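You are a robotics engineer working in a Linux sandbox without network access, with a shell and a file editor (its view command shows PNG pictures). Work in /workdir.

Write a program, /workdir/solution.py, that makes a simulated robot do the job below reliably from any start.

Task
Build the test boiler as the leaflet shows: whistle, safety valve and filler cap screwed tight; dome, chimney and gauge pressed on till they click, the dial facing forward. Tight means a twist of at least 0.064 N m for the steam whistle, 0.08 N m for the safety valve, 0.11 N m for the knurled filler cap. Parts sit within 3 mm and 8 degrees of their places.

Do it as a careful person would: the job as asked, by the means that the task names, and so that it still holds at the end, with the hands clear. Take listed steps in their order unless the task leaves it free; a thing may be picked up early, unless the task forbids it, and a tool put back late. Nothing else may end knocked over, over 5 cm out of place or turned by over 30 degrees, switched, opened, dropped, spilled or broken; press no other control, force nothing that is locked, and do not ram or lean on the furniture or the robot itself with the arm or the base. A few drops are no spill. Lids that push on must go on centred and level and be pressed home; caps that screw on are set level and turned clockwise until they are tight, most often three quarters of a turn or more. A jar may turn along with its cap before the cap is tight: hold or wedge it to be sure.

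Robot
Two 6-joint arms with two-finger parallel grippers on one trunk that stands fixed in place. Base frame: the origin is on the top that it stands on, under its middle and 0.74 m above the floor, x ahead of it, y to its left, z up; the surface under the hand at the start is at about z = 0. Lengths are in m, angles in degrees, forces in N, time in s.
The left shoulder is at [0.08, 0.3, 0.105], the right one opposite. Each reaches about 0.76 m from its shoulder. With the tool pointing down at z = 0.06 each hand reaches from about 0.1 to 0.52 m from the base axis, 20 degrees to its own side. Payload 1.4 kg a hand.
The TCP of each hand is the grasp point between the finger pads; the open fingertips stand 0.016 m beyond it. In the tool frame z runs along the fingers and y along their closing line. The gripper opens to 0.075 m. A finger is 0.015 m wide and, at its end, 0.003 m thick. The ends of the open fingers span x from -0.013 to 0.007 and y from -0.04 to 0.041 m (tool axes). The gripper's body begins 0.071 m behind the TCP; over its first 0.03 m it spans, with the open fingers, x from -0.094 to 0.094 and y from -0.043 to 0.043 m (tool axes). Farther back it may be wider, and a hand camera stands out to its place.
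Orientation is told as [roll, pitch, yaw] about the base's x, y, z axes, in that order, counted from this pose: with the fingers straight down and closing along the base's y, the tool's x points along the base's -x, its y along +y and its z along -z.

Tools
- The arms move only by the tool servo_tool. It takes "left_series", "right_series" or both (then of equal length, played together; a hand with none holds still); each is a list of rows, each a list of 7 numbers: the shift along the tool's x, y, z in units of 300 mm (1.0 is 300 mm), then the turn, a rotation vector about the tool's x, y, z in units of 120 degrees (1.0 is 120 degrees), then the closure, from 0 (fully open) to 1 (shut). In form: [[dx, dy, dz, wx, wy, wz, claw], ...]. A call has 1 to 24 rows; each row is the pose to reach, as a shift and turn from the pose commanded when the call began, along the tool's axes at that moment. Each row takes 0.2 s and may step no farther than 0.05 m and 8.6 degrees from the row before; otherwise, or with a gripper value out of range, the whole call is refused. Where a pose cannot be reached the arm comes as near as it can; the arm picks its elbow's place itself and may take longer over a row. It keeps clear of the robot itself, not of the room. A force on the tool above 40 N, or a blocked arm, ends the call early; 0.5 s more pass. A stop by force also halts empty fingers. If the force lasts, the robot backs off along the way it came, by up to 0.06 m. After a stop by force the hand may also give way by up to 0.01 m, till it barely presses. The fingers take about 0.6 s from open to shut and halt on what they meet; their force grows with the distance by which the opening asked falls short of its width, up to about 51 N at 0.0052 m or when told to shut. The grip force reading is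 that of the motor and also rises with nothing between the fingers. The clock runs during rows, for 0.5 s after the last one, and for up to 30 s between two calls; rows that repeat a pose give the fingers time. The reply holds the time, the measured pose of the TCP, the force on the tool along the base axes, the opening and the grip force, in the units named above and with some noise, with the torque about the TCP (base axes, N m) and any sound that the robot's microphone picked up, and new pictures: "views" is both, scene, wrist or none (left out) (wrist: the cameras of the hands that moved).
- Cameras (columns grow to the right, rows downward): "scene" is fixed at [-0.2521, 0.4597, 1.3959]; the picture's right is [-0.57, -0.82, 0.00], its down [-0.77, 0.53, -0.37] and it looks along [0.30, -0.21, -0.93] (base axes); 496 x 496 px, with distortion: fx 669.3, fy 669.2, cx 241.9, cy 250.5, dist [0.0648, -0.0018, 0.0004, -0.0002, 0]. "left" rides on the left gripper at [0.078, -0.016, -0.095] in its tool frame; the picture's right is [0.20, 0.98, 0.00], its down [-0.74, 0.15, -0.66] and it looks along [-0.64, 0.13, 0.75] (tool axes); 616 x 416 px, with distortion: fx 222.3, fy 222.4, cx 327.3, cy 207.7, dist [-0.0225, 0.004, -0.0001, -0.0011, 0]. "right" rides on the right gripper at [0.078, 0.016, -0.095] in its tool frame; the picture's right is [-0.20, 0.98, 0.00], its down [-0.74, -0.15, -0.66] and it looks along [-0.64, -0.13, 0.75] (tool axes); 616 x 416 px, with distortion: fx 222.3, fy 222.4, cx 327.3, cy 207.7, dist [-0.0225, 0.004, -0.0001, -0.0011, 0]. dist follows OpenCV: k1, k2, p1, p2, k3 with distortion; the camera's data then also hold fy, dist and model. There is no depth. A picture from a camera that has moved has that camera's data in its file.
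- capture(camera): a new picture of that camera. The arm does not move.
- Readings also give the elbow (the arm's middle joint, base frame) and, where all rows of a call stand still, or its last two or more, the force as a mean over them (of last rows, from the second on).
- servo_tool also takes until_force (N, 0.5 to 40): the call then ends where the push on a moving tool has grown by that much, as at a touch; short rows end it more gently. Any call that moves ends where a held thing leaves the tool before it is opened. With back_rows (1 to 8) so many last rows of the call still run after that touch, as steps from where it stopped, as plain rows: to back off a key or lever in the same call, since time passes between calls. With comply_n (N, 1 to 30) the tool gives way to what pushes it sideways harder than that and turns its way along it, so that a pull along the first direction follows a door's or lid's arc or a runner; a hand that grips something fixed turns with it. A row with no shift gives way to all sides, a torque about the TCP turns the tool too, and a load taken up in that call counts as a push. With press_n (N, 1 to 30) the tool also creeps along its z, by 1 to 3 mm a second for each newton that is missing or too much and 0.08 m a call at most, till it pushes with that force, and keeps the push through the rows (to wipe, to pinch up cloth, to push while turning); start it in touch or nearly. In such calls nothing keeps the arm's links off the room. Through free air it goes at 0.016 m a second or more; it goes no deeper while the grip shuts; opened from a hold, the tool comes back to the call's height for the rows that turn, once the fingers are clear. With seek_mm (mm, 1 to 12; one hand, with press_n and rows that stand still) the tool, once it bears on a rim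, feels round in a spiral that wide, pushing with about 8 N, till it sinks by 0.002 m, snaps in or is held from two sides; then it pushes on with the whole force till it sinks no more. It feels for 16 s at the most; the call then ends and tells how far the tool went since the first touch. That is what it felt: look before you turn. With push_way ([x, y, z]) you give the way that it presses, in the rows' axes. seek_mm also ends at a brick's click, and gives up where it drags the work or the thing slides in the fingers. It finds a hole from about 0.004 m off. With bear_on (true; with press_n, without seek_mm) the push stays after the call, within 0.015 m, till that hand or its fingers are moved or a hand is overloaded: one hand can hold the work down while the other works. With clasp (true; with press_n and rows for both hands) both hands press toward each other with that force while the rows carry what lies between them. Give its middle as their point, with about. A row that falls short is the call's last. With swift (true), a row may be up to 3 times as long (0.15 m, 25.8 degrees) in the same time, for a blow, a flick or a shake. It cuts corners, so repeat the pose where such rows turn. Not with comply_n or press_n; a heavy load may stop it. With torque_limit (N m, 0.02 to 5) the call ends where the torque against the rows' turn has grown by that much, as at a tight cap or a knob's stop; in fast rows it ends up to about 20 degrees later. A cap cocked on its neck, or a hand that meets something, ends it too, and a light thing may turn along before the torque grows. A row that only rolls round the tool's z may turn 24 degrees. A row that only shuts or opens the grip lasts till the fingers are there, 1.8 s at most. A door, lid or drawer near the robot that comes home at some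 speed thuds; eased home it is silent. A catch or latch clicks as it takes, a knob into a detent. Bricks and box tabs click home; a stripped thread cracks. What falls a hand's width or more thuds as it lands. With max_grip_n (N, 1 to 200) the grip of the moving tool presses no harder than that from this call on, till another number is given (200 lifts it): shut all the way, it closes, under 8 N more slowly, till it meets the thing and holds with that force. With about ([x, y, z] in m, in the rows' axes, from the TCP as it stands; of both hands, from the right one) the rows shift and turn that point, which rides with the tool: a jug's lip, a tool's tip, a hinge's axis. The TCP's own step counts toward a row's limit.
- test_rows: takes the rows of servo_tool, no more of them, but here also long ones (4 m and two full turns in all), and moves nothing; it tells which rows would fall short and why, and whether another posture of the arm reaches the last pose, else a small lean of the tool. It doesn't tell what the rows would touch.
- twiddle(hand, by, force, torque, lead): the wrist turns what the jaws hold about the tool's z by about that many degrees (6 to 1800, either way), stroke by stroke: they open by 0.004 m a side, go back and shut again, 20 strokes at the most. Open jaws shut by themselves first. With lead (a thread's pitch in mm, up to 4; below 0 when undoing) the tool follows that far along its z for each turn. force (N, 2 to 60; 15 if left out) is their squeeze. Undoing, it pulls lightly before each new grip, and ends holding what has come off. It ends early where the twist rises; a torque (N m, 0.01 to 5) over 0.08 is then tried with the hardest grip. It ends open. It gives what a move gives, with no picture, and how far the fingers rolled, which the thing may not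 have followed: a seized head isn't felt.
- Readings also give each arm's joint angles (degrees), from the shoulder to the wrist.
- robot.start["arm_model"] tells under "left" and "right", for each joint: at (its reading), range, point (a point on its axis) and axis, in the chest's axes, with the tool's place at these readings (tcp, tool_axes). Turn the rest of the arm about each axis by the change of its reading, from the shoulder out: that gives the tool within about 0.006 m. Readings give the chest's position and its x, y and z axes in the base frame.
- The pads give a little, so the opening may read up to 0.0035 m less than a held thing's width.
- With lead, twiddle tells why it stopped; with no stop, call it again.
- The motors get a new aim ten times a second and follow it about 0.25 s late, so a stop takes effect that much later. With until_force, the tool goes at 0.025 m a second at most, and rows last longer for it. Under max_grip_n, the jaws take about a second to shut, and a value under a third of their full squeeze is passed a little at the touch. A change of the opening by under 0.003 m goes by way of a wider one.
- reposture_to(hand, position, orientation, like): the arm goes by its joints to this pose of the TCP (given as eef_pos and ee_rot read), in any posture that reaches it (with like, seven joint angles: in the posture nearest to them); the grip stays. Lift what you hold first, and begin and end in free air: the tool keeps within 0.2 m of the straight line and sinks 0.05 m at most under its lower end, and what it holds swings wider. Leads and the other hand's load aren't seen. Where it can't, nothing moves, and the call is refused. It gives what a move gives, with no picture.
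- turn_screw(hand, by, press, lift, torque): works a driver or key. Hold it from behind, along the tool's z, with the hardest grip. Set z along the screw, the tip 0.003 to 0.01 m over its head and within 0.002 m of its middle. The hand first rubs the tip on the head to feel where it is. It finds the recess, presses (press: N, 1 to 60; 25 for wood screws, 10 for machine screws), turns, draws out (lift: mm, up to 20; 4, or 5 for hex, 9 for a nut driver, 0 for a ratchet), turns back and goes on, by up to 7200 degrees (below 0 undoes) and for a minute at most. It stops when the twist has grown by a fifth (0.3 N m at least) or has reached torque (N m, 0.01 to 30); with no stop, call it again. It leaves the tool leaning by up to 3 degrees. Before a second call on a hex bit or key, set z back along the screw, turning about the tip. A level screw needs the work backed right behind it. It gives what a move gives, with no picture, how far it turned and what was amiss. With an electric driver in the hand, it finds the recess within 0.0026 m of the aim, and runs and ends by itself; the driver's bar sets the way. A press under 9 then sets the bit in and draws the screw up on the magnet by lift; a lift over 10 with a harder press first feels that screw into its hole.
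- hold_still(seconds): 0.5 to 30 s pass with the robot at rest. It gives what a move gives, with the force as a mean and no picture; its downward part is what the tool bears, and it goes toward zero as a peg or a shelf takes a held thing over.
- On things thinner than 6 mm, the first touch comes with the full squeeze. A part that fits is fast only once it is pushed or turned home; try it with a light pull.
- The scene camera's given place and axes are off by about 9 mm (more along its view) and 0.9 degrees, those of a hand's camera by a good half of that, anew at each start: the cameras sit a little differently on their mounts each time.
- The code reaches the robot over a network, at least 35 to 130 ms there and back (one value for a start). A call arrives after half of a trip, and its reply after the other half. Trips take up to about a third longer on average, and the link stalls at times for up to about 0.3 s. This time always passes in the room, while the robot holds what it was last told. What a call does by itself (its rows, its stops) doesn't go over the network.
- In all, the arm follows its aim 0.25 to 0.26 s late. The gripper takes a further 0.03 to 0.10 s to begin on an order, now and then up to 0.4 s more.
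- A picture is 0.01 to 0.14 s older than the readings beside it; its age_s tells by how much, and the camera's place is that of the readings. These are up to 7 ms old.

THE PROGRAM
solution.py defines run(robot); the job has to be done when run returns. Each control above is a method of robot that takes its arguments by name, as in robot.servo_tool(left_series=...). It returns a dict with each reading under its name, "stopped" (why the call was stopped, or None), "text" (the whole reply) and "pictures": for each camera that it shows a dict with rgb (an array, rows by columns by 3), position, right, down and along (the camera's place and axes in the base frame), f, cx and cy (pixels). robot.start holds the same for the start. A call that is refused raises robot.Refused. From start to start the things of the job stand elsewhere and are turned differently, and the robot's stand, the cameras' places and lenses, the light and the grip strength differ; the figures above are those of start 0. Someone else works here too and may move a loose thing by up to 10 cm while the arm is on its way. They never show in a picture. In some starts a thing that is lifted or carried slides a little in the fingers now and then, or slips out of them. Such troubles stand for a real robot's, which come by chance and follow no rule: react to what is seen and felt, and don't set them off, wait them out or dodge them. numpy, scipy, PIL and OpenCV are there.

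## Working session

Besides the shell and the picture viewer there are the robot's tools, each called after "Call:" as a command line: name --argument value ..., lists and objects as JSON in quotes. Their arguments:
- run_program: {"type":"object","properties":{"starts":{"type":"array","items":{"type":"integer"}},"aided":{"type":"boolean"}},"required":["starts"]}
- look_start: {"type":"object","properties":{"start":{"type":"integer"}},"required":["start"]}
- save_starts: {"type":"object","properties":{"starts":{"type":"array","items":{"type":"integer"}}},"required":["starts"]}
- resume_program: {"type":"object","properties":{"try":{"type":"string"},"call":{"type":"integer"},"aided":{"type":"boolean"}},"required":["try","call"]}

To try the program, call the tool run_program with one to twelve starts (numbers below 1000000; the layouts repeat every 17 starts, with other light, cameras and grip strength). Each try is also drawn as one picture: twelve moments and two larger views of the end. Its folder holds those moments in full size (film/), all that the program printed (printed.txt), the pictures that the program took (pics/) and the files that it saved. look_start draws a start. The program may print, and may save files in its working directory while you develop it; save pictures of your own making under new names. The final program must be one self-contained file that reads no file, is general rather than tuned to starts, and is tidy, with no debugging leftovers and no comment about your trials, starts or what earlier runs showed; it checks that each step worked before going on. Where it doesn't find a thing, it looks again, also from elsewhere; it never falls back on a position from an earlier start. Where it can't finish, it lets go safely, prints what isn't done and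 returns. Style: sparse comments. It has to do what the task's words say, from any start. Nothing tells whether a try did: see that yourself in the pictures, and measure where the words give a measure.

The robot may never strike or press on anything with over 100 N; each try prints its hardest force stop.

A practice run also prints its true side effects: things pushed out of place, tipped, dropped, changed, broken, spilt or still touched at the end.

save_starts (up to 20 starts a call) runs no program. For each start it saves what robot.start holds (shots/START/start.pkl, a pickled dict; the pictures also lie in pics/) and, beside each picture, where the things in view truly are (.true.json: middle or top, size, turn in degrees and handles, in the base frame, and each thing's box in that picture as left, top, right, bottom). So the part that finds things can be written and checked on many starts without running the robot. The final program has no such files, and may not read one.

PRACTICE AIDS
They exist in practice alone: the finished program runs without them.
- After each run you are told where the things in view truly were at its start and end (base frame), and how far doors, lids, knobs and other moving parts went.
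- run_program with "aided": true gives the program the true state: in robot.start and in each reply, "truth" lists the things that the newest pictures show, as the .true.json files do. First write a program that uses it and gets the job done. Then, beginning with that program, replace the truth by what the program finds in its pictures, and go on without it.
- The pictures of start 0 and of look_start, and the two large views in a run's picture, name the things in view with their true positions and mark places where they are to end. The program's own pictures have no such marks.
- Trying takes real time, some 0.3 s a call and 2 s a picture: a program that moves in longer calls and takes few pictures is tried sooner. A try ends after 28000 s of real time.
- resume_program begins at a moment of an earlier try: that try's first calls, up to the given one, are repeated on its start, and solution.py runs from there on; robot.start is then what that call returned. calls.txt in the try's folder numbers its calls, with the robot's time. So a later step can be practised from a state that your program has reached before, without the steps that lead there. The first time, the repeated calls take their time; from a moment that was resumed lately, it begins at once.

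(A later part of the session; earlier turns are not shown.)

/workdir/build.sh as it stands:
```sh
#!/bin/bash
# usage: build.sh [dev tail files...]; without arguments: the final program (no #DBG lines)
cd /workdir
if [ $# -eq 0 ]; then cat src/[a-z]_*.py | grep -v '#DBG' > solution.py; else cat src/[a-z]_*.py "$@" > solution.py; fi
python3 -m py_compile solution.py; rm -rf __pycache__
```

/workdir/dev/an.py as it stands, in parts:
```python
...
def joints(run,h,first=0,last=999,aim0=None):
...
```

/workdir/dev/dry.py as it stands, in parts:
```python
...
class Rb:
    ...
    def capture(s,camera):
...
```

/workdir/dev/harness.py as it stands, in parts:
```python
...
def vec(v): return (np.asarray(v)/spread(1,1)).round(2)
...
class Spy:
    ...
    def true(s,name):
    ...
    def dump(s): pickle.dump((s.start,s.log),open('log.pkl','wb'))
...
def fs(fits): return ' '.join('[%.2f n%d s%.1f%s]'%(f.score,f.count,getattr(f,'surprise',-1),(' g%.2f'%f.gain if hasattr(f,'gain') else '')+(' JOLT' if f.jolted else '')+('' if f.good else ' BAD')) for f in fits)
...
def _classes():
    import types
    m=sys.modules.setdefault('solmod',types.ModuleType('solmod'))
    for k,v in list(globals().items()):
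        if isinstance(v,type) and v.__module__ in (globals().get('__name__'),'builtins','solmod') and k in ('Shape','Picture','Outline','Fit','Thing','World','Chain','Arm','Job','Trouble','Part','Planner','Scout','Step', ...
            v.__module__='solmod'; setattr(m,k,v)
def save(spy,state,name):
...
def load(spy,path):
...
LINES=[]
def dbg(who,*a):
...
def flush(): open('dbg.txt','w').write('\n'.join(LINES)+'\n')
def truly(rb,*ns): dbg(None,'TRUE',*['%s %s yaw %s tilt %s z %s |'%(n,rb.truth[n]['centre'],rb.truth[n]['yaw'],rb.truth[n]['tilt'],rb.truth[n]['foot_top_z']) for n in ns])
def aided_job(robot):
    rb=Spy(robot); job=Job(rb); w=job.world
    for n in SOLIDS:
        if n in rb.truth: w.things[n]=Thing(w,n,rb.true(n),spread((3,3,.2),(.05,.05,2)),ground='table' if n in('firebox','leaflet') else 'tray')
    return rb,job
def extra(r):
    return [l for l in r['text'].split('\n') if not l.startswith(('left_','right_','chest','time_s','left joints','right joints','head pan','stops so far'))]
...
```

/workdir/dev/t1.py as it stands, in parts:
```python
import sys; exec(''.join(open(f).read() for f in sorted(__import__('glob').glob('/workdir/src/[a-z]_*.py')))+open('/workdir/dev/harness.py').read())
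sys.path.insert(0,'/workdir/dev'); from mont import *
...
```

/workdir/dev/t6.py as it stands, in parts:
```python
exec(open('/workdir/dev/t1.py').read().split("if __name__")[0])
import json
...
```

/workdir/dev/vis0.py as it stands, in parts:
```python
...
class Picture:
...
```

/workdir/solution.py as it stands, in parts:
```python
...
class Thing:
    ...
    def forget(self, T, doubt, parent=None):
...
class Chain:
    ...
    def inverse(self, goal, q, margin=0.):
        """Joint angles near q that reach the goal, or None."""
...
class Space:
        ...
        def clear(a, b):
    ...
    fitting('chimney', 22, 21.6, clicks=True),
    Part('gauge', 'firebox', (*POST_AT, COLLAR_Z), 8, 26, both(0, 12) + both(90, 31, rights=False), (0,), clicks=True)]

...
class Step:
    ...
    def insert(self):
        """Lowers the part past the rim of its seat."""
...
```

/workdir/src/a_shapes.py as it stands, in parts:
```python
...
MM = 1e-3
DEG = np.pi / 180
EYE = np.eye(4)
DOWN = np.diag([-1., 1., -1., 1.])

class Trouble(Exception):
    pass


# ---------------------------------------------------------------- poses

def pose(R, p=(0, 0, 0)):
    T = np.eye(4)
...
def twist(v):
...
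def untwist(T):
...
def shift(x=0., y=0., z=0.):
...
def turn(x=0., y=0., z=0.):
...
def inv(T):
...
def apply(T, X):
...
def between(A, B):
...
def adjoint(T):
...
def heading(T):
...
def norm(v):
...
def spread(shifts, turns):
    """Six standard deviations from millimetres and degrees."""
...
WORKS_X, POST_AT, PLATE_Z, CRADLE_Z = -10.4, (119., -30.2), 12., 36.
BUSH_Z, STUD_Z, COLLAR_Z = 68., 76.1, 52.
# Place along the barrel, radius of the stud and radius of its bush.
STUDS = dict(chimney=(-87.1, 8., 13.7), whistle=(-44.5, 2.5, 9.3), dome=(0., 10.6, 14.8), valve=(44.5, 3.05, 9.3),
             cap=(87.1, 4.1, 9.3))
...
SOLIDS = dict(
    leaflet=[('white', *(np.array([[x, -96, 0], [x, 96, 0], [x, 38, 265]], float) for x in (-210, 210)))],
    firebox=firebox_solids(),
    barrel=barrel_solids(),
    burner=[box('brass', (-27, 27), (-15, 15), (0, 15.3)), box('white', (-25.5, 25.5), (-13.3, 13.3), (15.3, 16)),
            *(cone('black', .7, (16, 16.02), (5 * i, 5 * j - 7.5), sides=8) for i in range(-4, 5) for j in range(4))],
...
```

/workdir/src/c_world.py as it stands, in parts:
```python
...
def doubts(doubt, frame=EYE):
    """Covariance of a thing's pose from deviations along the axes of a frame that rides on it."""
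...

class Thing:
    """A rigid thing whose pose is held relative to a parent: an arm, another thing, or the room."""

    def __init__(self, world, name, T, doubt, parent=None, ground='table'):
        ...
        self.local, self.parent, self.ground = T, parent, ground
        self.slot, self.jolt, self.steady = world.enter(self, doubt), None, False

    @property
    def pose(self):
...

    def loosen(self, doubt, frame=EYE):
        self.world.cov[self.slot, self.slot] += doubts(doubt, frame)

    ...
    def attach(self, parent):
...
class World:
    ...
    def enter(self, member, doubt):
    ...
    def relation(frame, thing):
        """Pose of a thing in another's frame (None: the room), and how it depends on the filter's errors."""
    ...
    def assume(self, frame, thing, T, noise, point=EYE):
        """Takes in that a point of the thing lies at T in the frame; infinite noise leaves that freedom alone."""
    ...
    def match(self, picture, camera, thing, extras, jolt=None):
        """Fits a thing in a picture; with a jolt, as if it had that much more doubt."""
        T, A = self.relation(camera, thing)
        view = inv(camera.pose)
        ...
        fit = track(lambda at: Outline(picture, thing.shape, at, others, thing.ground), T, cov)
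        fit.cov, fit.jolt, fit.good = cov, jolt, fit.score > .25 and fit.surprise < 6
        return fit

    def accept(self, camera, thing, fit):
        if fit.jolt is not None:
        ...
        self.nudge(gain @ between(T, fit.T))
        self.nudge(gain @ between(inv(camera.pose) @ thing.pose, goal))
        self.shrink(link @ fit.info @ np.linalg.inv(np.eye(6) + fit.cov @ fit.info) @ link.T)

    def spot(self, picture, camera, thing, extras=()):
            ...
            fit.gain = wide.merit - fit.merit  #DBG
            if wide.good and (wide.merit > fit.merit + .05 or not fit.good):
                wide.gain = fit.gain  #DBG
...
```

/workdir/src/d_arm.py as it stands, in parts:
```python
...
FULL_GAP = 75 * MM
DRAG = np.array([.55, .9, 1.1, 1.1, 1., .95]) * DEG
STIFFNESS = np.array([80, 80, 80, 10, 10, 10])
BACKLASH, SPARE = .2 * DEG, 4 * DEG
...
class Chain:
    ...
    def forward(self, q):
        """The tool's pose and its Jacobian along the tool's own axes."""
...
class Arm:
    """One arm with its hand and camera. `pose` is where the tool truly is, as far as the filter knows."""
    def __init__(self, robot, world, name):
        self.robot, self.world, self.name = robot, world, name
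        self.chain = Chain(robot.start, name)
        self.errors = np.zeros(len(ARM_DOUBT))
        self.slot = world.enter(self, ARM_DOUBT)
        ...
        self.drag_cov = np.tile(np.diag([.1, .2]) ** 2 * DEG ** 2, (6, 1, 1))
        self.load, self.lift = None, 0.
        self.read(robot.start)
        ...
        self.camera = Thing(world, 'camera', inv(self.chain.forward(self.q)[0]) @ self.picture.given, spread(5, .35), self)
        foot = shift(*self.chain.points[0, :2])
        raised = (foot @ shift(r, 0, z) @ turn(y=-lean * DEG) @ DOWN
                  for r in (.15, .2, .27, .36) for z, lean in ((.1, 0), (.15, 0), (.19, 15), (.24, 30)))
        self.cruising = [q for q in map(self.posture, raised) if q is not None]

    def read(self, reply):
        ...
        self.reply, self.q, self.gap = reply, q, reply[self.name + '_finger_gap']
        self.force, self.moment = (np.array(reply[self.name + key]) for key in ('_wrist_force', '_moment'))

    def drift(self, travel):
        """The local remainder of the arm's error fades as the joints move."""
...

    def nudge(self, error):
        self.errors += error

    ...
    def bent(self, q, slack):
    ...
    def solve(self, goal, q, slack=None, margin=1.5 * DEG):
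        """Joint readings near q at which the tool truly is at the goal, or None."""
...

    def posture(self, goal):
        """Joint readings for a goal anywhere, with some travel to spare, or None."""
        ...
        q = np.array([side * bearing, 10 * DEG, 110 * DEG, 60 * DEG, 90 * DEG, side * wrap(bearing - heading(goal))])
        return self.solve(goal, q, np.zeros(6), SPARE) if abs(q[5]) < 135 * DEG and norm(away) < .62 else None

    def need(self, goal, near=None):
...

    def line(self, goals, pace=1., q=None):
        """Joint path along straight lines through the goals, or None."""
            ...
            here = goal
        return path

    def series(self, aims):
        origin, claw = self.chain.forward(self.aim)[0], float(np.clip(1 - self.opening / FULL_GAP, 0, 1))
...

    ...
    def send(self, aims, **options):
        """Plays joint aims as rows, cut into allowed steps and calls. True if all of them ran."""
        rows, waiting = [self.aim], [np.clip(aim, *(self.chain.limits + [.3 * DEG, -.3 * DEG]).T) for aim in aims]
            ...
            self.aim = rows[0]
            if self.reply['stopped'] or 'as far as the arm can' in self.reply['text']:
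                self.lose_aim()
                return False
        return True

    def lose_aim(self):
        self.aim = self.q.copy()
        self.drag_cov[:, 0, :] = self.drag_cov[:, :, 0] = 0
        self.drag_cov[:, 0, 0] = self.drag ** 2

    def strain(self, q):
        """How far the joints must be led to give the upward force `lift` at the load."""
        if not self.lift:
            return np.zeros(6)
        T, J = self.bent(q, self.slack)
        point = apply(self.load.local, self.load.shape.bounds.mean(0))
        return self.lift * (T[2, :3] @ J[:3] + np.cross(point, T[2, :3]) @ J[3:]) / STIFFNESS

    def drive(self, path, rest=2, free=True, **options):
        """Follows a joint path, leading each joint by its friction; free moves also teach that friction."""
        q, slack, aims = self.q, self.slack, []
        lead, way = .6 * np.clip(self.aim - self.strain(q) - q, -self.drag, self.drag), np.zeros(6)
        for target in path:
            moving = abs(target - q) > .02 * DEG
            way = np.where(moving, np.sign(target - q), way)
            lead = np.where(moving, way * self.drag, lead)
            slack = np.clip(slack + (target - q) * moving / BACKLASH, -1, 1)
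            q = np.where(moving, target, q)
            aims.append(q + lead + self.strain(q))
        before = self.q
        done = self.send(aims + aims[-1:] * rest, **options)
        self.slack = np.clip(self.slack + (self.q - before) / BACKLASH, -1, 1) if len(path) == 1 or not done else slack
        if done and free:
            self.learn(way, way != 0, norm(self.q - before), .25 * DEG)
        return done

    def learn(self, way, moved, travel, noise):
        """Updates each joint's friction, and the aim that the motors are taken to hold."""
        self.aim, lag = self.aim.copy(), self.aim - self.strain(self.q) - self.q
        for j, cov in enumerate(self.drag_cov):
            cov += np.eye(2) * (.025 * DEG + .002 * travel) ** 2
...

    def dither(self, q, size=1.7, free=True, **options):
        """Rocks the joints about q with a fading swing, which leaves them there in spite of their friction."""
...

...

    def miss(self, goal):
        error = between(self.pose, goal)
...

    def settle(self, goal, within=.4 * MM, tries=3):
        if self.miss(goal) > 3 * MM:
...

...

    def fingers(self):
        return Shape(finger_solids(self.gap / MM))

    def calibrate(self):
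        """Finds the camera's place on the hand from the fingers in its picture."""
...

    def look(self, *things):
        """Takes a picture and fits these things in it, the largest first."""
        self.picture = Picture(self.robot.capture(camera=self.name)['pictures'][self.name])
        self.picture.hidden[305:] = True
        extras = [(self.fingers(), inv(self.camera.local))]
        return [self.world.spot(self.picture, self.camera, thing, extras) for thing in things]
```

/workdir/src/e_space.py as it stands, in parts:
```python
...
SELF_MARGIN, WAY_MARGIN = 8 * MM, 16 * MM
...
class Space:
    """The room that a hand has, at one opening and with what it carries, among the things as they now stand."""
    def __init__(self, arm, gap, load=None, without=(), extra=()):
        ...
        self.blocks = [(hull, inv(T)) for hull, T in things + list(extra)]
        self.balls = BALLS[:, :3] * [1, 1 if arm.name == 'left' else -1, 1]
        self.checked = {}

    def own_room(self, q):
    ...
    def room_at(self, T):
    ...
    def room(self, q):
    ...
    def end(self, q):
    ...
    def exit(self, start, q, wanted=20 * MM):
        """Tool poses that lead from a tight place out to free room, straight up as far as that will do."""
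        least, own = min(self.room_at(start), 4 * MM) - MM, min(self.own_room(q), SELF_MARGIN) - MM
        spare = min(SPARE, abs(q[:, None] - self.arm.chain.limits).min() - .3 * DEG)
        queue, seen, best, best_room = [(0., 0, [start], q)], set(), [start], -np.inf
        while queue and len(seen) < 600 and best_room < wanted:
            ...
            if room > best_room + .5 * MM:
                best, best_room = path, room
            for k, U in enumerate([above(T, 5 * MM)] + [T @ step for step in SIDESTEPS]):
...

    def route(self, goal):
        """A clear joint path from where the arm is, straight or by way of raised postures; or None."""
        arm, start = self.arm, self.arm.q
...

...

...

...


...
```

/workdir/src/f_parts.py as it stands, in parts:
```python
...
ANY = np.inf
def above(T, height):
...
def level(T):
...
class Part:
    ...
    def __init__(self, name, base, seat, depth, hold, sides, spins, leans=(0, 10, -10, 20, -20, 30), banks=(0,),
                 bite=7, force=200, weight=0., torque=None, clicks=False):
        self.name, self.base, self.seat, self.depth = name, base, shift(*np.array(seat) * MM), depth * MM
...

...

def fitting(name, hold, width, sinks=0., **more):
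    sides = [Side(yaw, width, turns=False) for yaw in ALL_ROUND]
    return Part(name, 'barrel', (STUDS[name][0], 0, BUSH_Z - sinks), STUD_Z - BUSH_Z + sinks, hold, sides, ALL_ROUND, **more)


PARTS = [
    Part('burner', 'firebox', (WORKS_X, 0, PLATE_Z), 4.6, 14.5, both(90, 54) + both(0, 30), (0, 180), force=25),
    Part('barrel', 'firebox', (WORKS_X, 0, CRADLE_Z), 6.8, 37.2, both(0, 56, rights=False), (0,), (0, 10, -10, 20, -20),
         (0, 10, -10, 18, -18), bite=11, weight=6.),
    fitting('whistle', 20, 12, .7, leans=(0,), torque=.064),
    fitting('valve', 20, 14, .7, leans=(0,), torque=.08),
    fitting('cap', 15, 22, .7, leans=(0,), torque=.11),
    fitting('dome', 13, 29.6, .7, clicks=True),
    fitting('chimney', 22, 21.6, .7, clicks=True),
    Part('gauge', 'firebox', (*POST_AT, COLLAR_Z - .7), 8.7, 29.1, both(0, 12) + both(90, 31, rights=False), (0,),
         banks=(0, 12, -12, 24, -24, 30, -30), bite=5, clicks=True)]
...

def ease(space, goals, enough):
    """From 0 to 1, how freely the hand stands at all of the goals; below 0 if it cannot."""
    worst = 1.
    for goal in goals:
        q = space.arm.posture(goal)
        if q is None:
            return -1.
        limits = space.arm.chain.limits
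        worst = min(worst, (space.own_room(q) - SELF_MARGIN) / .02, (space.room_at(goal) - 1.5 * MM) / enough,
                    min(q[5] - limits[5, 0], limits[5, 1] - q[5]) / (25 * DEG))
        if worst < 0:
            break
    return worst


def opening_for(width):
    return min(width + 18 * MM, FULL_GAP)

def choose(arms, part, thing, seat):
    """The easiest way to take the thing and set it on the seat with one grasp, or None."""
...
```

View /workdir/v/a.png

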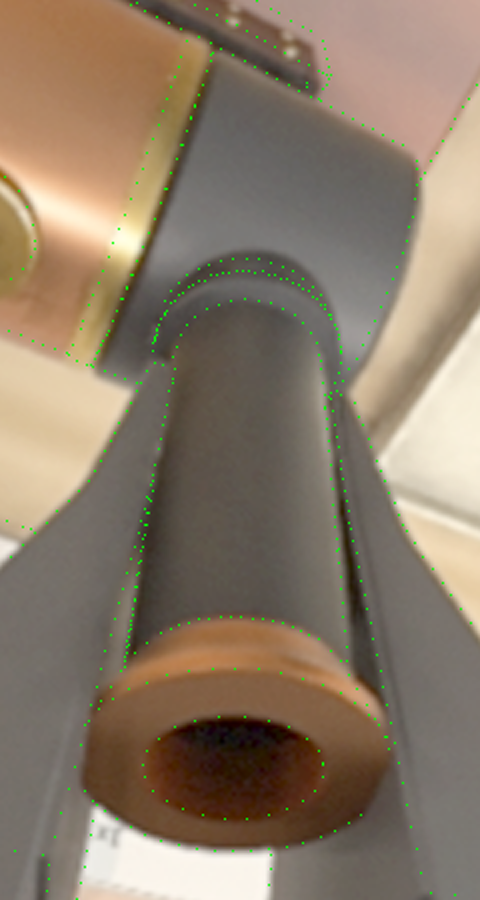

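```bash
cd /workdir; cat > /tmp/e.py <<'E'
import sys; sys.path.insert(0,'/workdir/dev'); from ed import *
sub('src/a_shapes.py',"""class Trouble(Exception):
    pass
""","""class Trouble(Exception):
    pass


class Stopped(Trouble):
    pass
""")
sub('src/a_shapes.py',"BUSH_Z, STUD_Z, COLLAR_Z = 68., 76.1, 52.","BUSH_Z, STUD_Z, COLLAR_Z = 67.6, 76., 52.")
# world
sub('src/c_world.py','''class Thing:
''','''class Swell:
    """How much too large a thing's model is, which makes the thing seem farther off."""

    def __init__(self, world):
        self.value, self.slot = 0., world.enter(self, [.007])

    def nudge(self, error):
        self.value += error[0]


class Thing:
''')
sub('src/c_world.py',"""        self.slot, self.jolt, self.steady = world.enter(self, doubt), None, False
""","""        self.slot, self.swell = world.enter(self, doubt), Swell(world)
        self.jolt, self.steady = None, False
""")
sub('src/c_world.py','''    def nudge(self, error):
        for member''','''    def sighting(self, camera, thing):
        """Like relation, for the pose at which the thing's model would look as the thing does."""
        T, A = self.relation(camera, thing)
        ray = thing.shape.bounds.mean(0) - inv(T)[:3, 3]
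        A[:3, thing.swell.slot] += ray[:, None]
        return T @ shift(*ray * thing.swell.value), A

    def nudge(self, error):
        for member''')
sub('src/c_world.py','''doubt."""
        T, A = self.relation(camera, thing)''','''doubt."""
        T, A = self.sighting(camera, thing)''')
sub('src/c_world.py','''fit.jolt
        T, A = self.relation(camera, thing)''','''fit.jolt
        T, A = self.sighting(camera, thing)''')
sub('src/c_world.py',"between(inv(camera.pose) @ thing.pose, goal)","between(self.sighting(camera, thing)[0], goal)")
sub('src/c_world.py',"fit.cov, fit.jolt, fit.good = cov, jolt, fit.score > .25 and fit.surprise < 6","fit.cov, fit.jolt, fit.good = cov, jolt, fit.score > (.17 if jolt is None else .25) and fit.surprise < 6")
sub('src/c_world.py',"wide.merit > fit.merit + .05 or not fit.good","wide.merit > fit.merit + .07")
# arm
f='src/d_arm.py'
sub(f,"self.load, self.lift = None, 0.","self.load, self.held, self.push, self.astray, self.heard = None, 0., np.zeros(3), False, ''")
sub(f,"""        self.force, self.moment = (np.array(reply[self.name + key]) for key in ('_wrist_force', '_moment'))
""","""        self.force, self.moment = (np.array(reply[self.name + key]) for key in ('_wrist_force', '_moment'))
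        self.heard += ''.join(line for line in reply.get('text', '').splitlines() if line.startswith('heard'))
""")
sub(f,"def posture(self, goal):","def posture(self, goal, spare=SPARE):")
sub(f,"np.zeros(6), SPARE) if abs","np.zeros(6), spare) if abs")
cut(f,"    def line(self","    def series",'''    def line(self, goals, pace=1.):
        """Joint path along straight lines through the goals; it may cut corners that are out of reach."""
        here, path = self.pose, [self.q]
        for goal in goals:
            step = between(here, goal)
            count = int(max(norm(step[:3]) / .03, norm(step[3:]) / (6 * DEG)) / pace) + 1
            for k in range(1, count + 1):
                q = self.solve(here @ twist(step * k / count), path[-1])
                path += [] if q is None else [q]
            here = goal
        if q is None:
            raise Trouble(f'the {self.name} arm cannot reach its goal')
        return path[1:]

''')
sub(f,'cut into allowed steps and calls. True if all of them ran."""','cut into allowed steps and calls."""')
cut(f,"            if self.reply['stopped'] or 'as far","    def dither",'''            if self.reply['stopped'] or 'as far as the arm can' in self.reply['text']:
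                self.lose_aim()
                dbg(self, 'STOP', extra(self.reply))  #DBG
                raise Stopped(f'the {self.name} arm was stopped')
            if self.load and self.gap < self.held - 5 * MM:
                raise Stopped(f'the {self.load.name} has slipped')

    def lose_aim(self):
        self.aim, self.astray = self.q.copy(), True
        self.drag_cov[:, 0, :] = self.drag_cov[:, :, 0] = 0
        self.drag_cov[:, 0, 0] = (3 * self.drag) ** 2

    def strain(self, q):
        """How far the joints must be led to give the force `push` at the load."""
        if not self.push.any():
            return np.zeros(6)
        T, J = self.bent(q, self.slack)
        force, point = self.push @ T[:3, :3], apply(self.load.local, self.load.shape.bounds.mean(0))
        return (force @ J[:3] + np.cross(point, force) @ J[3:]) / STIFFNESS

    def drive(self, path, rest=2, free=True):
        """Follows a joint path, leading each joint by its friction; free moves also teach that friction."""
        q, slack, aims = self.q, self.slack, []
        lead, way = .6 * np.clip(self.aim - self.strain(q) - q, -self.drag, self.drag), np.zeros(6)
        for target in path:
            moving = abs(target - q) > .02 * DEG
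            way = np.where(moving, np.sign(target - q), way)
            lead = np.where(moving, way * self.drag, lead)
            slack = np.clip(slack + (target - q) * moving / BACKLASH, -1, 1)
            q = np.where(moving, target, q)
            aims.append(q + lead + self.strain(q))
        before = self.q
        self.send(aims + aims[-1:] * rest)
        self.slack = np.clip(self.slack + (self.q - before) / BACKLASH, -1, 1) if len(path) == 1 else slack
        if free:
            self.learn(way, way != 0, norm(self.q - before), .25 * DEG)

    def learn(self, way, moved, travel, noise):
        """Updates each joint's friction, and the aim that the motors are taken to hold."""
        self.aim, lag = self.aim.copy(), self.aim - self.strain(self.q) - self.q
        for j, cov in enumerate(self.drag_cov):
            cov += np.eye(2) * (.025 * DEG + .002 * travel) ** 2
            if moved[j]:
                h = np.array([1, -way[j]])
                gain = cov @ h / (h @ cov @ h + noise ** 2)
                offset, more = gain * (way[j] * self.drag[j] - lag[j])
                self.aim[j] += offset
                self.drag[j] = np.clip(self.drag[j] + more, .5 * DRAG[j], 2 * DRAG[j])
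                cov -= np.outer(gain, h @ cov)

''')
cut(f,"    def dither","    def miss",'''    def dither(self, q):
        """Rocks the joints about q with a fading swing, which leaves them there in spite of their friction."""
        J = self.chain.forward(q)[1]
        sways = [np.array([1, a, b, c, d, 1]) * self.drag for a in (1, -1) for b in (1, -1) for c in (1, -1) for d in (1, -1)]
        sway = min(sways, key=lambda s: norm(J[:3] @ s))
        swings = np.repeat(np.linspace(1.7, .3, 11) * (-1) ** np.arange(11), 2)
        middle = q + self.strain(q)
        self.send([middle + swing * sway for swing in swings] + [middle])
        self.slack, self.astray = np.zeros(6), False
        self.learn(np.zeros(6), np.ones(6), 0, .07 * DEG)

    def follow(self, path, free=True):
        last = path[-2] if len(path) > 1 else self.q
        if abs(path[-1] - last).max() > 1.5 * DEG:
            path = [*path[:-1], last + .8 * (path[-1] - last), path[-1]]
        self.drive(path, free=free)

    def move(self, *goals, pace=1., free=True):
        self.follow(self.line(goals, pace), free)

''')
cut(f,"    def settle","    def fingers",'''    def settle(self, goal, within):
        if self.miss(goal) > 3 * MM:
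            self.move(goal)
        if self.miss(goal) > within:
            self.dither(self.need(goal))

    def grip(self, opening, force=200):
        self.opening = opening
        self.send([self.aim] * 3, max_grip_n=force)

''')
sub(f,'''    def look(self, *things):
        """Takes a picture and fits these things in it, the largest first."""
        self.picture = Picture(self.robot.capture(camera=self.name)['pictures'][self.name])
        self.picture.hidden[305:] = True
        extras = [(self.fingers(), inv(self.camera.local))]
        return [self.world.spot(self.picture, self.camera, thing, extras) for thing in things]
''','''    def look(self, *things):
        """Takes a picture and fits these things in it, the largest first."""
        self.picture = Picture(self.robot.capture(camera=self.name)['pictures'][self.name])
        self.picture.hidden[305:] = True
        self.extras = [(self.fingers(), inv(self.camera.local))]
        return [self.spot(thing) for thing in things]

    def spot(self, thing):
        return self.world.spot(self.picture, self.camera, thing, self.extras)

    def orient(self, thing):
        """Finds which way a fitting's hexagon faces in the last picture."""
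        start, yaws, scores = thing.local, np.arange(6) * 10 * DEG, []
        for yaw in yaws:
            thing.local = start @ turn(z=yaw)
            scores.append(self.world.match(self.picture, self.camera, thing, self.extras).score)
        thing.local = start
        thing.spin(np.angle(np.exp(6j * yaws) @ scores) / 6)
        dbg(self, 'orient', np.array(scores), vec(between(start, thing.local))[5])  #DBG

    def stance(self, bearing, reach, height, lean=0.):
        """A tool pose over the table, told from the arm's foot; with lean the fingers point outward."""
        return shift(*self.chain.points[0, :2]) @ turn(z=bearing) @ shift(reach, 0, height) @ turn(y=-lean) @ DOWN
''')
cut(f,"        foot = shift(*self.chain","        self.cruising",'''        raised = (self.stance(0, reach, height, lean * DEG)
                  for reach in (.15, .2, .27, .36) for height, lean in ((.1, 0), (.15, 0), (.19, 15), (.24, 30)))
''')
sub('src/c_world.py','''    def loosen(self''','''    def spin(self, yaw):
        """Turns the thing's own frame about its z, with its doubts."""
        F = np.eye(len(self.world.cov))
        F[self.slot, self.slot] = adjoint(turn(z=-yaw))
        self.local, self.world.cov = self.local @ turn(z=yaw), F @ self.world.cov @ F.T

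    def loosen(self''')
# space
f='src/e_space.py'
sub(f,'''straight up as far as that will do."""''','''straight up if that will do, and the joints there."""''')
sub(f,"set(), [start], -np.inf","set(), ([start], q), -np.inf")
sub(f,"best, best_room = path, room","best, best_room = (path, q), room")
sub(f,'''straight or by way of raised postures; or None."""''','''straight or by way of raised postures."""''')
sub(f,"""                    return path
        return None
""","""                    return path
        raise Trouble(f'the {arm.name} arm finds no way to its goal')
""")
f='src/f_parts.py'
cut(f,"def ease(","def opening_for",'''def ease(space, goals, enough):
    """From 0 to 1, how freely the hand stands at all of the goals; 0 if it cannot."""
    worst = 1.
    for goal in goals:
        q = space.arm.posture(goal)
        if q is None:
            return 0.
        limits = space.arm.chain.limits
        worst = min(worst, (space.own_room(q) - SELF_MARGIN) / .02, (space.room_at(goal) - 1.5 * MM) / enough,
                    min(q[5] - limits[5, 0], limits[5, 1] - q[5]) / (25 * DEG))
        if worst < -.2:
            return 0.
    return worst if worst > .1 else .1 * np.exp(10 * (worst - .1))


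''')
sub(f,"""def fitting(name, hold, width, sinks=0., **more):""","""def fitting(name, hold, width, **more):""")
sub(f,"(STUDS[name][0], 0, BUSH_Z - sinks), STUD_Z - BUSH_Z + sinks,","(STUDS[name][0], 0, BUSH_Z - .3), STUD_Z - BUSH_Z + .3,")
s=open('/workdir/'+f).read().replace(', .7, leans',', leans').replace(', .7, clicks',', clicks').replace("COLLAR_Z - .7), 8.7,","COLLAR_Z), 8,"); open('/workdir/'+f,'w').write(s)
E
python3 /tmp/e.py
cat > src/h_step.py <<'E'
# ---------------------------------------------------------------- one part, from where it stands to its seat

# Where to try next after landing on the rim, along the tool's x and y: the camera is least sure along x.
PROBES = np.array([(0, 0), (0, 0), (.8, 0), (-.8, 0), (0, .7), (0, -.7), (1.5, .4), (-1.5, -.4), (-1.2, .8), (1.2, -.8)]) * MM
THREAD, LEAD = 4 * MM, MM / (2 * np.pi)
FOOT = np.array([86, 22]) * MM
SLIDE = spread((2.5, .15, 4), (.3, 4, .5))
SHOVE = spread((8, 8, .3), (.1, .1, 8))


class Step:
    def __init__(self, job, part, plan):
        self.job, self.world, self.part = job, job.world, part
        self.thing, self.base = job.things[part.name], job.things[part.base]
        self.arm, self.grasp, self.contact, self.spin = plan.arm, plan.grasp, plan.contact, plan.spin
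        self.side, self.width = plan.side, plan.side.width

    def seat(self):
        return self.base.pose @ self.part.seat @ turn(z=self.spin)

    def target(self, height, aside=(0, 0)):
        """The tool's pose that puts the held thing this high over its seat."""
        tool = above(self.seat(), height) @ inv(self.thing.local)
        return shift(*(level(tool)[:2, :2] @ aside)) @ tool

    def offset(self):
        return between(self.seat(), self.thing.pose)

    def look(self):
        fits = self.arm.look(*self.job.works, self.thing)
        dbg(self, 'look', fs(fits), 'off', vec(self.offset()), tru(self), 'hand', vec(untwist(self.thing.local @ self.grasp)) if self.arm.load else '')  #DBG
        return fits

    def approach(self, goal, look):
        """Enters a tight place by the way that leads out of it, correcting by sight."""
        arm, start = self.arm, goal()
        way, q = Space(arm, arm.gap, arm.load).exit(start, arm.need(start, arm.posture(start, 1.5 * DEG)))
        self.job.travel(arm, q)
        for stretch in (way[-2:2:-1], way[2::-1]):
            if stretch:
                look()
                arm.move(*(goal() @ inv(start) @ T for T in stretch))

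    # ---- taking

    def taking(self):
        return level(self.thing.pose) @ self.grasp

    def sight(self):
        fit, = self.arm.look(self.thing)
        dbg(self, 'sight', fs([fit]), vec(between(self.arm.pose, self.taking())), tru(self))  #DBG
        if not fit.good:
            raise Trouble(f'the {self.part.name} is not where it was')

    def fetch(self):
        arm, thing = self.arm, self.thing
        arm.grip(opening_for(self.width))
        thing.jolt = doubts(SHOVE)
        self.approach(self.taking, self.sight)
        self.sight()
        if self.part.torque:
            self.orient()
        if arm.miss(self.taking()) > 1.5 * MM:
            arm.settle(self.taking(), 1.5 * MM)
            self.sight()
        arm.grip(0, self.part.force)
        if abs(arm.gap - self.width) > 5 * MM:
            arm.grip(opening_for(self.width))
            raise Trouble(f'the {self.part.name} is not between the fingers')
        thing.attach(arm)
        arm.load, arm.held, thing.jolt = thing, arm.gap, None
        thing.loosen(np.where(self.side.play < ANY, spread(3, 2.5), spread(.3, .5)), self.contact)
        self.world.assume(arm, thing, inv(self.grasp) @ self.contact, self.side.play, self.contact)
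        fits = arm.look(thing)
        dbg(self, 'held', fs(fits), vec(untwist(thing.local @ self.grasp)), tru(self), 'swell %.3f' % thing.swell.value)  #DBG
        thing.jolt, thing.steady = doubts(SLIDE, self.contact), True
        arm.push = np.array([0, 0, self.part.weight])
        self.job.leave(arm)

    def orient(self):
        before = self.thing.local
        self.arm.orient(self.thing)
        change = inv(self.thing.local) @ before
        self.grasp, self.contact = change @ self.grasp, change @ self.contact
        self.spin -= heading(change)

    def let_go(self):
        arm, thing = self.arm, self.thing
        if arm.push.any():
            arm.push = np.zeros(3)
            arm.drive([arm.q], free=False)
        thing.attach(self.base)
        thing.loosen(spread(.5, .7))
        thing.jolt, thing.steady, thing.ground = doubts(spread(3, 3)), False, 'wood'
        arm.load = None
        arm.grip(min(self.width + self.part.release, FULL_GAP))

    def fix(self):
        """Takes in that the part sits in its seat."""
        self.thing.jolt = None
        self.thing.loosen(spread(2, 2))
        self.world.assume(self.base, self.thing, self.part.seat @ turn(z=self.spin), spread((.4, .4, .15), (.1, .1, .2)))

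    # ---- parts that lie in their seats

    def tipped(self, corner, roll, pitch, height, inside):
        """The tool's pose with one corner of the foot lowest, this far inside the lips."""
        pivot = shift(*corner * FOOT)
        tilt = pivot @ turn(x=-corner[1] * roll * DEG) @ turn(y=corner[0] * pitch * DEG) @ inv(pivot)
        return self.seat() @ shift(*(-corner * inside * MM), height * MM) @ tilt @ inv(self.thing.local)

    def tip_in(self):
        """Puts a corner in first and slides it to the lips, which then guide the rest."""
        arm, space = self.arm, Space(self.arm, self.arm.gap, without=[self.thing])
        ways = [(np.array([x, y]), roll) for x in (1, -1) for y in (1, -1) for roll in (10, 7)]
        corner, roll = max(ways, key=lambda way: way[1] * ease(space, [self.tipped(*way, 3, z, 4) for z in (2, 16)], 6 * MM))
        dbg(self, 'corner', corner, roll)  #DBG
        self.approach(lambda: self.tipped(corner, roll, 3, 13, 4), self.look)
        self.look()
        arm.move(self.tipped(corner, roll, 3, 9, 4), self.tipped(corner, roll, 3, 3, 4), pace=.1, free=False)
        dbg(self, 'corner in', vec(self.offset()))  #DBG
        arm.move(*(self.tipped(corner, roll, pitch, 3, (-4, 4)) for pitch in (3, 0)), pace=.07, free=False)
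        dbg(self, 'edge in', vec(self.offset()))  #DBG
        arm.move(self.tipped(corner, roll, 0, 3, (0, -3)), pace=.07, free=False)
        dbg(self, 'side', vec(self.offset()))  #DBG
        arm.push[:2] = 3 * corner[1] * self.seat()[:2, 1]
        arm.move(*(self.tipped(corner, *stage, (0, -3)) for stage in ((0, 0, 2), (0, 0, -2))), pace=.1, free=False)
        dbg(self, 'level', vec(self.offset()))  #DBG

    def lay_in(self):
        depth = self.part.depth
        self.approach(lambda: self.target(depth + 4 * MM), self.look)
        self.look()
        self.align(lambda: self.arm.need(self.target(depth + 2.5 * MM)), .5 * MM)
        self.arm.move(self.target(-1.5 * MM), pace=.05, free=False)
        dbg(self, 'lowered', vec(self.offset()))  #DBG

    def lay(self):
        self.tip_in() if self.part.name == 'barrel' else self.lay_in()
        self.let_go()
        self.job.leave(self.arm)
        fit, off = self.look()[-1], self.offset()
        size = np.ptp(self.thing.shape.bounds, axis=0) / 2
        if not fit.good or norm(off[:2]) > 3 * MM or abs(off[2]) + abs(off[[4, 3]]) @ size[:2] > .65 * self.part.depth:
            raise Trouble(f'the {self.part.name} does not lie in its seat')
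        self.fix()

    # ---- fittings

    def align(self, joints, within):
        """Brings the held thing to where these joint angles would have it."""
        arm = self.arm
        for _ in range(3):
            if arm.miss(arm.bent(joints(), np.zeros(6))[0]) > 3 * MM:
                arm.follow([joints()], free=False)
            arm.dither(joints())
            self.look()
            off = between(self.thing.pose, arm.bent(joints(), np.zeros(6))[0] @ self.thing.local)
            dbg(self, 'align', vec(off))  #DBG
            if norm(off[:2]) < within:
                return

    def dip(self, aside):
        """Joint angles over and under the stud's end, which differ at the shoulder alone."""
        q = self.arm.need(self.target(self.part.depth - MM, aside))
        T, J = self.arm.bent(q, self.arm.slack)
        rise = np.eye(6)[1] / (T[2, :3] @ (J[:3, 1] + np.cross(J[3:, 1], self.thing.local[:3, 3])))
        return q + 4 * MM * rise, q - 3.5 * MM * rise

    def landed(self):
        """Takes in that the part stands on the stud's end, and lifts it off."""
        depth = self.part.depth
        self.world.assume(self.base, self.thing, above(self.part.seat @ turn(z=self.spin), depth - MM),
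                          spread((ANY, ANY, .5), ANY))
        self.arm.move(self.target(depth + 3 * MM), pace=.2, free=False)

    def start_on_stud(self):
        arm, depth = self.arm, self.part.depth
        self.approach(lambda: self.target(depth + 6 * MM), self.look)
        self.look()
        for aside in PROBES:
            self.align(lambda: self.dip(aside)[0], .35 * MM)
            over, under = self.dip(aside)
            arm.drive([arm.q + (under - over) * k / 5 for k in range(1, 6)], free=False)
            dbg(self, 'dipped', aside / MM, vec(self.offset()))  #DBG
            if self.offset()[2] < depth - 2.8 * MM:
                arm.move(self.target(THREAD - 1.5 * MM), pace=.06, free=False)
                dbg(self, 'lowered', vec(self.offset()))  #DBG
                arm.look()  #DBG
                dbg(self, 'true', tru(self))  #DBG
                if self.offset()[2] < THREAD + 1.5 * MM:
                    return
            arm.look()  #DBG
            dbg(self, 'true', tru(self))  #DBG
            self.landed()
        raise Trouble(f'the {self.part.name} does not go on its stud')

    def astride(self, yaw, height):
        """The tool's pose around the fitting as it stands on its stud."""
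        return self.base.pose @ self.part.seat @ shift(z=height) @ turn(z=yaw) @ self.grasp

    def arc(self, start, end, height):
        return [self.astride(yaw, height) for yaw in np.linspace(start, end, int(abs(end - start) / (7.5 * DEG)) + 2)[1:]]

    def sweep(self):
        """The ends of the widest stroke that the hand has room for."""
        space = Space(self.arm, self.width + self.part.release, without=[self.thing])
        ends = [self.spin, self.spin]
        for _ in range(12):
            for k, step in enumerate((-10 * DEG, 10 * DEG)):
                goals = [self.astride(ends[k] + 1.5 * step, height) for height in (0, 5 * MM)]
                if ends[1] - ends[0] < 155 * DEG and ease(space, goals, MM) > .04:
                    ends[k] += step
        return ends

    def stroke(self, angle):
        """Turns the fitting clockwise about its stud and tells the twist that is left at the end."""
        axis, start = self.base.pose @ self.part.seat, self.arm.pose
        turns = np.linspace(0, -angle, int(angle / (7.5 * DEG)) + 2)[1:]
        self.arm.move(*(axis @ shift(z=t * LEAD) @ turn(z=t) @ inv(axis) @ start for t in turns), pace=1.3, free=False)
        return self.arm.moment[2]

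    def screw(self):
        """Turns stroke by stroke, till the fingers have twice slipped on it with ample twist."""
        arm, thing = self.arm, self.thing
        self.start_on_stud()
        (low, high), yaw, turned, twists, firm = self.sweep(), self.spin, 0., [], 0
        dbg(self, 'sweep', round(low / DEG), round(yaw / DEG), round(high / DEG))  #DBG
        while firm < 2:
            if turned > 7 * 2 * np.pi:
                raise Trouble(f'the {self.part.name} does not come tight')
            height = max(THREAD - turned * LEAD, 0)
            if twists:
                yaw = min(low + 45 * DEG, high) if firm else high
                arm.move(*self.arc(low, yaw, height), pace=1.3)
                if len(twists) in (1, 2, 5):
                    fits = arm.look(*self.job.works)
                    dbg(self, 'back', fs(fits), vec(between(arm.pose, self.astride(yaw, height))), tru(self))  #DBG
                arm.settle(self.astride(yaw, height), 2 * MM)
                arm.grip(0, self.part.force)
                if abs(arm.gap - self.width) > 5 * MM:
                    raise Trouble(f'the {self.part.name} has come off its stud')
            twists.append(self.stroke(yaw - low))
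            turned += yaw - low
            firm = firm + 1 if twists[-1] - min(np.median(twists[:5]), .08) > 1.6 * self.part.torque else 0
            dbg(self, 'stroke', round(turned / DEG), arm.moment, ((arm.aim - arm.q) / DEG).round(2)[5], firm, extra(arm.reply))  #DBG
            self.let_go() if arm.load else arm.grip(self.width + self.part.release)
            thing.local = self.part.seat @ shift(z=max(THREAD - turned * LEAD, 0))
        self.job.leave(arm)
        self.fix()

    def pushes_home(self, aside):
        """Pushes ever harder till the part clicks, unless it stands on the rim."""
        arm, arm.heard = self.arm, ''
        for lead in np.arange(4, 10) * MM:
            arm.move(self.target(max(self.offset()[2] - lead - 3 * MM * (lead == 4 * MM), MM - lead), aside), pace=.06, free=False)
            dbg(self, 'press', vec(self.offset()), arm.moment, arm.heard)  #DBG
            if 'snap' in arm.heard or 'click' in arm.heard:
                return True
            if lead > 5.5 * MM and self.offset()[2] > self.part.depth - 3 * MM:
                break
        return False

    def press(self):
        arm, depth = self.arm, self.part.depth
        self.approach(lambda: self.target(depth + 5 * MM), self.look)
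        self.look()
        for aside in 2 * PROBES[:7]:
            self.align(lambda: arm.need(self.target(depth + 3 * MM, aside)), .8 * MM)
            if self.pushes_home(aside):
                self.let_go()
                self.job.leave(arm)
                self.fix()
                return
            self.landed()
        raise Trouble(f'the {self.part.name} does not click')

    def carry_out(self):
        self.fetch()
        save(self.arm.robot, (self.job, self), self.thing.name + '_held')  #DBG
        if self.part.torque:
            self.screw()
        elif self.part.clicks:
            self.press()
        else:
            self.lay()
        if self.part.name == 'barrel':
            self.job.works.append(self.thing)
        self.look()  #DBG
        truly(self.arm.robot, self.thing.name, self.base.name)  #DBG
        save(self.arm.robot, (self.job, self), self.thing.name + '_done')  #DBG


E
cat > src/i_job.py <<'E'
# ---------------------------------------------------------------- the job

class Job:
    def __init__(self, robot):
        self.robot, self.world = robot, World()
        self.things, self.works, self.working = self.world.things, [], None
        self.arms = [Arm(robot, self.world, name) for name in ('left', 'right')]
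        for arm in self.arms:
            arm.calibrate()

    def leave(self, arm):
        """Draws the hand out to free room."""
        for _ in range(4):
            try:
                way = Space(arm, arm.gap, arm.load).exit(arm.pose, arm.q)[0][1:]
                if way:
                    arm.move(*way, free=False)
                if arm.astray:
                    arm.dither(arm.q)
                return
            except Stopped:
                continue
        raise Trouble(f'the {arm.name} hand cannot get clear')

    def travel(self, arm, q):
        for _ in range(3):
            try:
                arm.follow(Space(arm, arm.gap, arm.load).route(q))
                dbg(arm, 'travelled', ((q - arm.q) / DEG).round(1))  #DBG
                return
            except Stopped:
                self.leave(arm)
        raise Trouble(f'the {arm.name} arm is held up on its way')

    def park(self, arm):
        self.travel(arm, arm.posture(arm.stance(60 * DEG * arm.outward, .2, .16)))

    def survey(self):
        for arm in self.arms:
            for bearing, reach in ((0, .17), (-60, .22), (60, .2)):
                self.travel(arm, arm.posture(arm.stance(bearing * DEG * arm.outward, reach, .16)))
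                arm.look()

    def plan(self, part):
        plan = choose(self.arms, part, self.things[part.name], self.things[part.base].pose @ part.seat)
        if plan is None:
            raise Trouble(f'no arm can take the {part.name} to its place')
        if self.working not in (None, plan.arm):
            self.park(self.working)
        self.working = plan.arm
        return Step(self, part, plan)
E
python3 - <<'E'
import sys; sys.path.insert(0,'/workdir/dev'); from ed import *
sub('src/d_arm.py',"        self.chain = Chain(robot.start, name)\n","        self.chain, self.outward = Chain(robot.start, name), 1 if name == 'left' else -1\n")
sub('src/e_space.py',"[1, 1 if arm.name == 'left' else -1, 1]","[1, arm.outward, 1]")
sub('dev/harness.py',"'Plan','Space')","'Plan','Space','Swell','Stopped')")
cut('dev/harness.py',"def aided_job","def extra",'''def aided_things(rb,job):
    w=job.world
    for n in SOLIDS:
        if n in rb.truth: w.things[n]=Thing(w,n,rb.true(n),spread((3,3,.2),(.05,.05,2)),ground='table' if n in('firebox','leaflet') else 'tray')
    job.works=[w.things['firebox']]
def aided_job(robot):
    rb=Spy(robot); job=Job(rb); aided_things(rb,job)
    return rb,job
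def tru(s):
    rb=s.arm.robot; t=rb.truth.get(s.thing.name); b=rb.truth.get('firebox')
    if not t or not b: return ''
    B=shift(*b['centre'][:2],0)@turn(z=b['yaw']*DEG); seat=B@(PARTS[1].seat if s.part.base=='barrel' else EYE)@s.part.seat@turn(z=s.spin); mid=s.thing.shape.bounds.mean(0)
    est=apply(s.thing.pose,mid)
    if norm(est-apply(seat,mid))<.06: est=apply(seat@inv(s.seat()),est)
    return 'err%s tilt%d'%(((est-t['centre'])/MM).round(1),t['tilt'])
''')
E
cat > dev/x12.py <<'E'
def run(robot):
    t0=time.time(); rb=Spy(robot); job=Job(rb)
    try:
        job.survey(); aided_things(rb,job); save(rb,(job,None),'surveyed')
        for part in PARTS:
            s=job.plan(part); dbg(s,'PLAN',part.name,vec(untwist(s.grasp)),s.spin/DEG,'real %.0f'%(time.time()-t0))
            s.carry_out()
        job.park(job.working)
    except Trouble as e: print('trouble',e)
    finally: rb.dump(); flush(); print('real %.0f cpu %.0f'%(time.time()-t0,time.process_time()))
E
./build.sh dev/harness.py dev/x12.py; cat dev/dry.py
```

```text
# ideal robot stub: checks an experiment for reach and python errors (no real pictures)
import sys,pickle,copy,os,json,numpy as np
exec(open('/workdir/solution.py').read())
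class Rb:
    Refused=Exception
    def __init__(s):
        d='/workdir/shots/%s/'%sys.argv[1]; s.start=pickle.load(open(d+'start.pkl','rb')); s.start['truth']=json.load(open(d+'pics/000_scene.true.json'))['things']; s.r=copy.deepcopy(s.start); s.k={h:Chain(s.start,h) for h in('left','right')}
        s.aim={h:np.array(s.r[h+'_joint angles'])[s.k[h].real]*DEG for h in s.k}; s.q=copy.deepcopy(s.aim)
    def servo_tool(s,**kw):
        for h,k in s.k.items():
            if h+'_series' in kw:
                T=k.forward(s.aim[h])[0]
                for row in kw[h+'_series']:
                    q=k.inverse(T@twist(np.array(row[:6])*spread(300,120)),s.aim[h]); assert q is not None; s.aim[h]=q; s.q[h]=np.clip(s.q[h],q-DRAG*1.1,q+DRAG*1.1)
                T=k.forward(s.q[h])[0]; r=s.r; r[h+'_eef_pos']=T[:3,3].round(4); r[h+'_ee_rot']=Rotation.from_matrix((T@DOWN)[:3,:3]).as_euler('xyz',degrees=True).round(1)
                q=np.zeros(7); q[k.real]=(s.q[h]/DEG).round(1); r[h+'_joint angles']=q; r[h+'_finger_gap']=.075*(1-row[6])
        return dict(s.r)
    def capture(s,camera):
        p=dict(s.start['pictures'][camera]); p['rgb']=p['rgb']*0; return dict(s.r,pictures={camera:p})
    def test_rows(s,**kw): return dict(text='ok')
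    def twiddle(s,**kw): return dict(s.r)
    def hold_still(s,**kw): return dict(s.r)
os.chdir('/tmp'); run(Rb()); print('dry ok')
```

```bash
cd /workdir; python3 - <<'E'
import sys; sys.path.insert(0,'/workdir/dev'); from ed import *
sub('src/h_step.py',"""        self.thing.loosen(spread(2, 2))
        self.world.assume(self.base, self.thing, self.part.seat @ turn(z=self.spin), spread((.4, .4, .15), (.1, .1, .2)))
""","""        self.thing.forget(self.part.seat @ turn(z=self.spin), spread((.4, .4, .15), (.1, .1, .2)), self.base)
""")
E
./build.sh dev/harness.py dev/x12.py
cat > dev/dry.py <<'E'
# ideal robot stub: checks the built program for reach and python errors (no real pictures)
import sys,pickle,copy,os,json,types,numpy as np
exec(open('/workdir/solution.py').read())
CUR={}
_init=Step.__init__
def _i(s,*a,**k): _init(s,*a,**k); CUR.update(step=s,strokes=0)
Step.__init__=_i
World.spot=lambda s,*a,**k: types.SimpleNamespace(score=.5,count=100,surprise=1,jolted=False,good=True)
Arm.orient=lambda s,t:t.spin(.3)
_stroke=Step.stroke
def _s(s,a):
    _stroke(s,a); CUR['strokes']+=a; return .4 if CUR['strokes']>1440*DEG else .05
Step.stroke=_s
save=lambda *a:None
class Rb:
    Refused=Exception
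    def __init__(s,i):
        d='/workdir/shots/%s/'%i; s.start=pickle.load(open(d+'start.pkl','rb')); T={}
        for f in('scene','left','right'):
            for t in json.load(open(d+'pics/000_%s.true.json'%f))['things']: T[t['name']]=t
        s.start['truth']=list(T.values()); s.r=copy.deepcopy(s.start); del s.r['pictures']; s.k={h:Chain(s.start,h) for h in('left','right')}
        s.aim={h:np.array(s.r[h+'_joint angles'])[s.k[h].real]*DEG for h in s.k}; s.q=copy.deepcopy(s.aim); s.pics=0
    def servo_tool(s,**kw):
        for h,k in s.k.items():
            if h+'_series' in kw:
                T=k.forward(s.aim[h])[0]; assert len(kw[h+'_series'])<=24
                for row in kw[h+'_series']:
                    q=k.inverse(T@twist(np.array(row[:6])*spread(300,120)),s.aim[h]); assert q is not None; s.aim[h]=q; s.q[h]=np.clip(s.q[h],q-DRAG,q+DRAG)
                T=k.forward(s.q[h])[0]; r=s.r; r[h+'_eef_pos']=T[:3,3].round(4); r[h+'_ee_rot']=Rotation.from_matrix((T@DOWN)[:3,:3]).as_euler('xyz',degrees=True).round(1)
                q=np.zeros(7); q[k.real]=(s.q[h]/DEG).round(1); r[h+'_joint angles']=q; r[h+'_finger_gap']=.075*(1-row[6]) if row[6]<1 else CUR['step'].width-MM
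                r['time_s']+=.5+.2*len(kw[h+'_series']); r['text']='heard: snap'; r['stopped']=None
        return dict(s.r)
    def capture(s,camera):
        p=dict(s.start['pictures'][camera]); p['rgb']=p['rgb']*0; s.pics+=1; return dict(pictures={camera:p})
    def test_rows(s,**kw): return dict(text='ok')
os.chdir('/tmp')
for i in sys.argv[1:]:
    LINES.clear(); rb=Rb(i); run(rb); print(i,'dry ok t%.0f pics %d'%(rb.r['time_s'],rb.pics),[l.split(' F')[1].split('] ',1)[1] for l in LINES if 'corner [' in l or 'sweep' in l],'|',[l for l in LINES if 'PLAN' in l][-1][:60])
E
export OMP_NUM_THREADS=1 OPENBLAS_NUM_THREADS=1; (python3 dev/dry.py 0 1 > /tmp/o1 2>&1 & python3 dev/dry.py 5 10 >/tmp/o2 2>&1; wait); tail -20 /tmp/o1 /tmp/o2
```

```text
tail: option used in invalid context -- 2
```

```bash
cd /workdir; cat /tmp/o1 /tmp/o2 | tail -30
```

```text
real 0 cpu 1
Traceback (most recent call last):
  File "/workdir/dev/dry.py", line 38, in <module>
    LINES.clear(); rb=Rb(i); run(rb); print(i,'dry ok t%.0f pics %d'%(rb.r['time_s'],rb.pics),[l.split(' F')[1].split('] ',1)[1] for l in LINES if 'corner [' in l or 'sweep' in l],'|',[l for l in LINES if 'PLAN' in l][-1][:60])
                             ~~~^^^^
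  File "<string>", line 1544, in run
  File "<string>", line 1445, in survey
  File "<string>", line 1432, in travel
  File "<string>", line 957, in route
  File "<string>", line 928, in end
  File "<string>", line 660, in bent
  File "<string>", line 655, in causes
  File "<string>", line 586, in forward
  File "<string>", line 578, in links
TypeError: unsupported operand type(s) for -: 'NoneType' and 'float'
real 0 cpu 1
Traceback (most recent call last):
  File "/workdir/dev/dry.py", line 38, in <module>
    LINES.clear(); rb=Rb(i); run(rb); print(i,'dry ok t%.0f pics %d'%(rb.r['time_s'],rb.pics),[l.split(' F')[1].split('] ',1)[1] for l in LINES if 'corner [' in l or 'sweep' in l],'|',[l for l in LINES if 'PLAN' in l][-1][:60])
                             ~~~^^^^
  File "<string>", line 1544, in run
  File "<string>", line 1445, in survey
  File "<string>", line 1432, in travel
  File "<string>", line 957, in route
  File "<string>", line 928, in end
  File "<string>", line 660, in bent
  File "<string>", line 655, in causes
  File "<string>", line 586, in forward
  File "<string>", line 578, in links
TypeError: unsupported operand type(s) for -: 'NoneType' and 'float'
```

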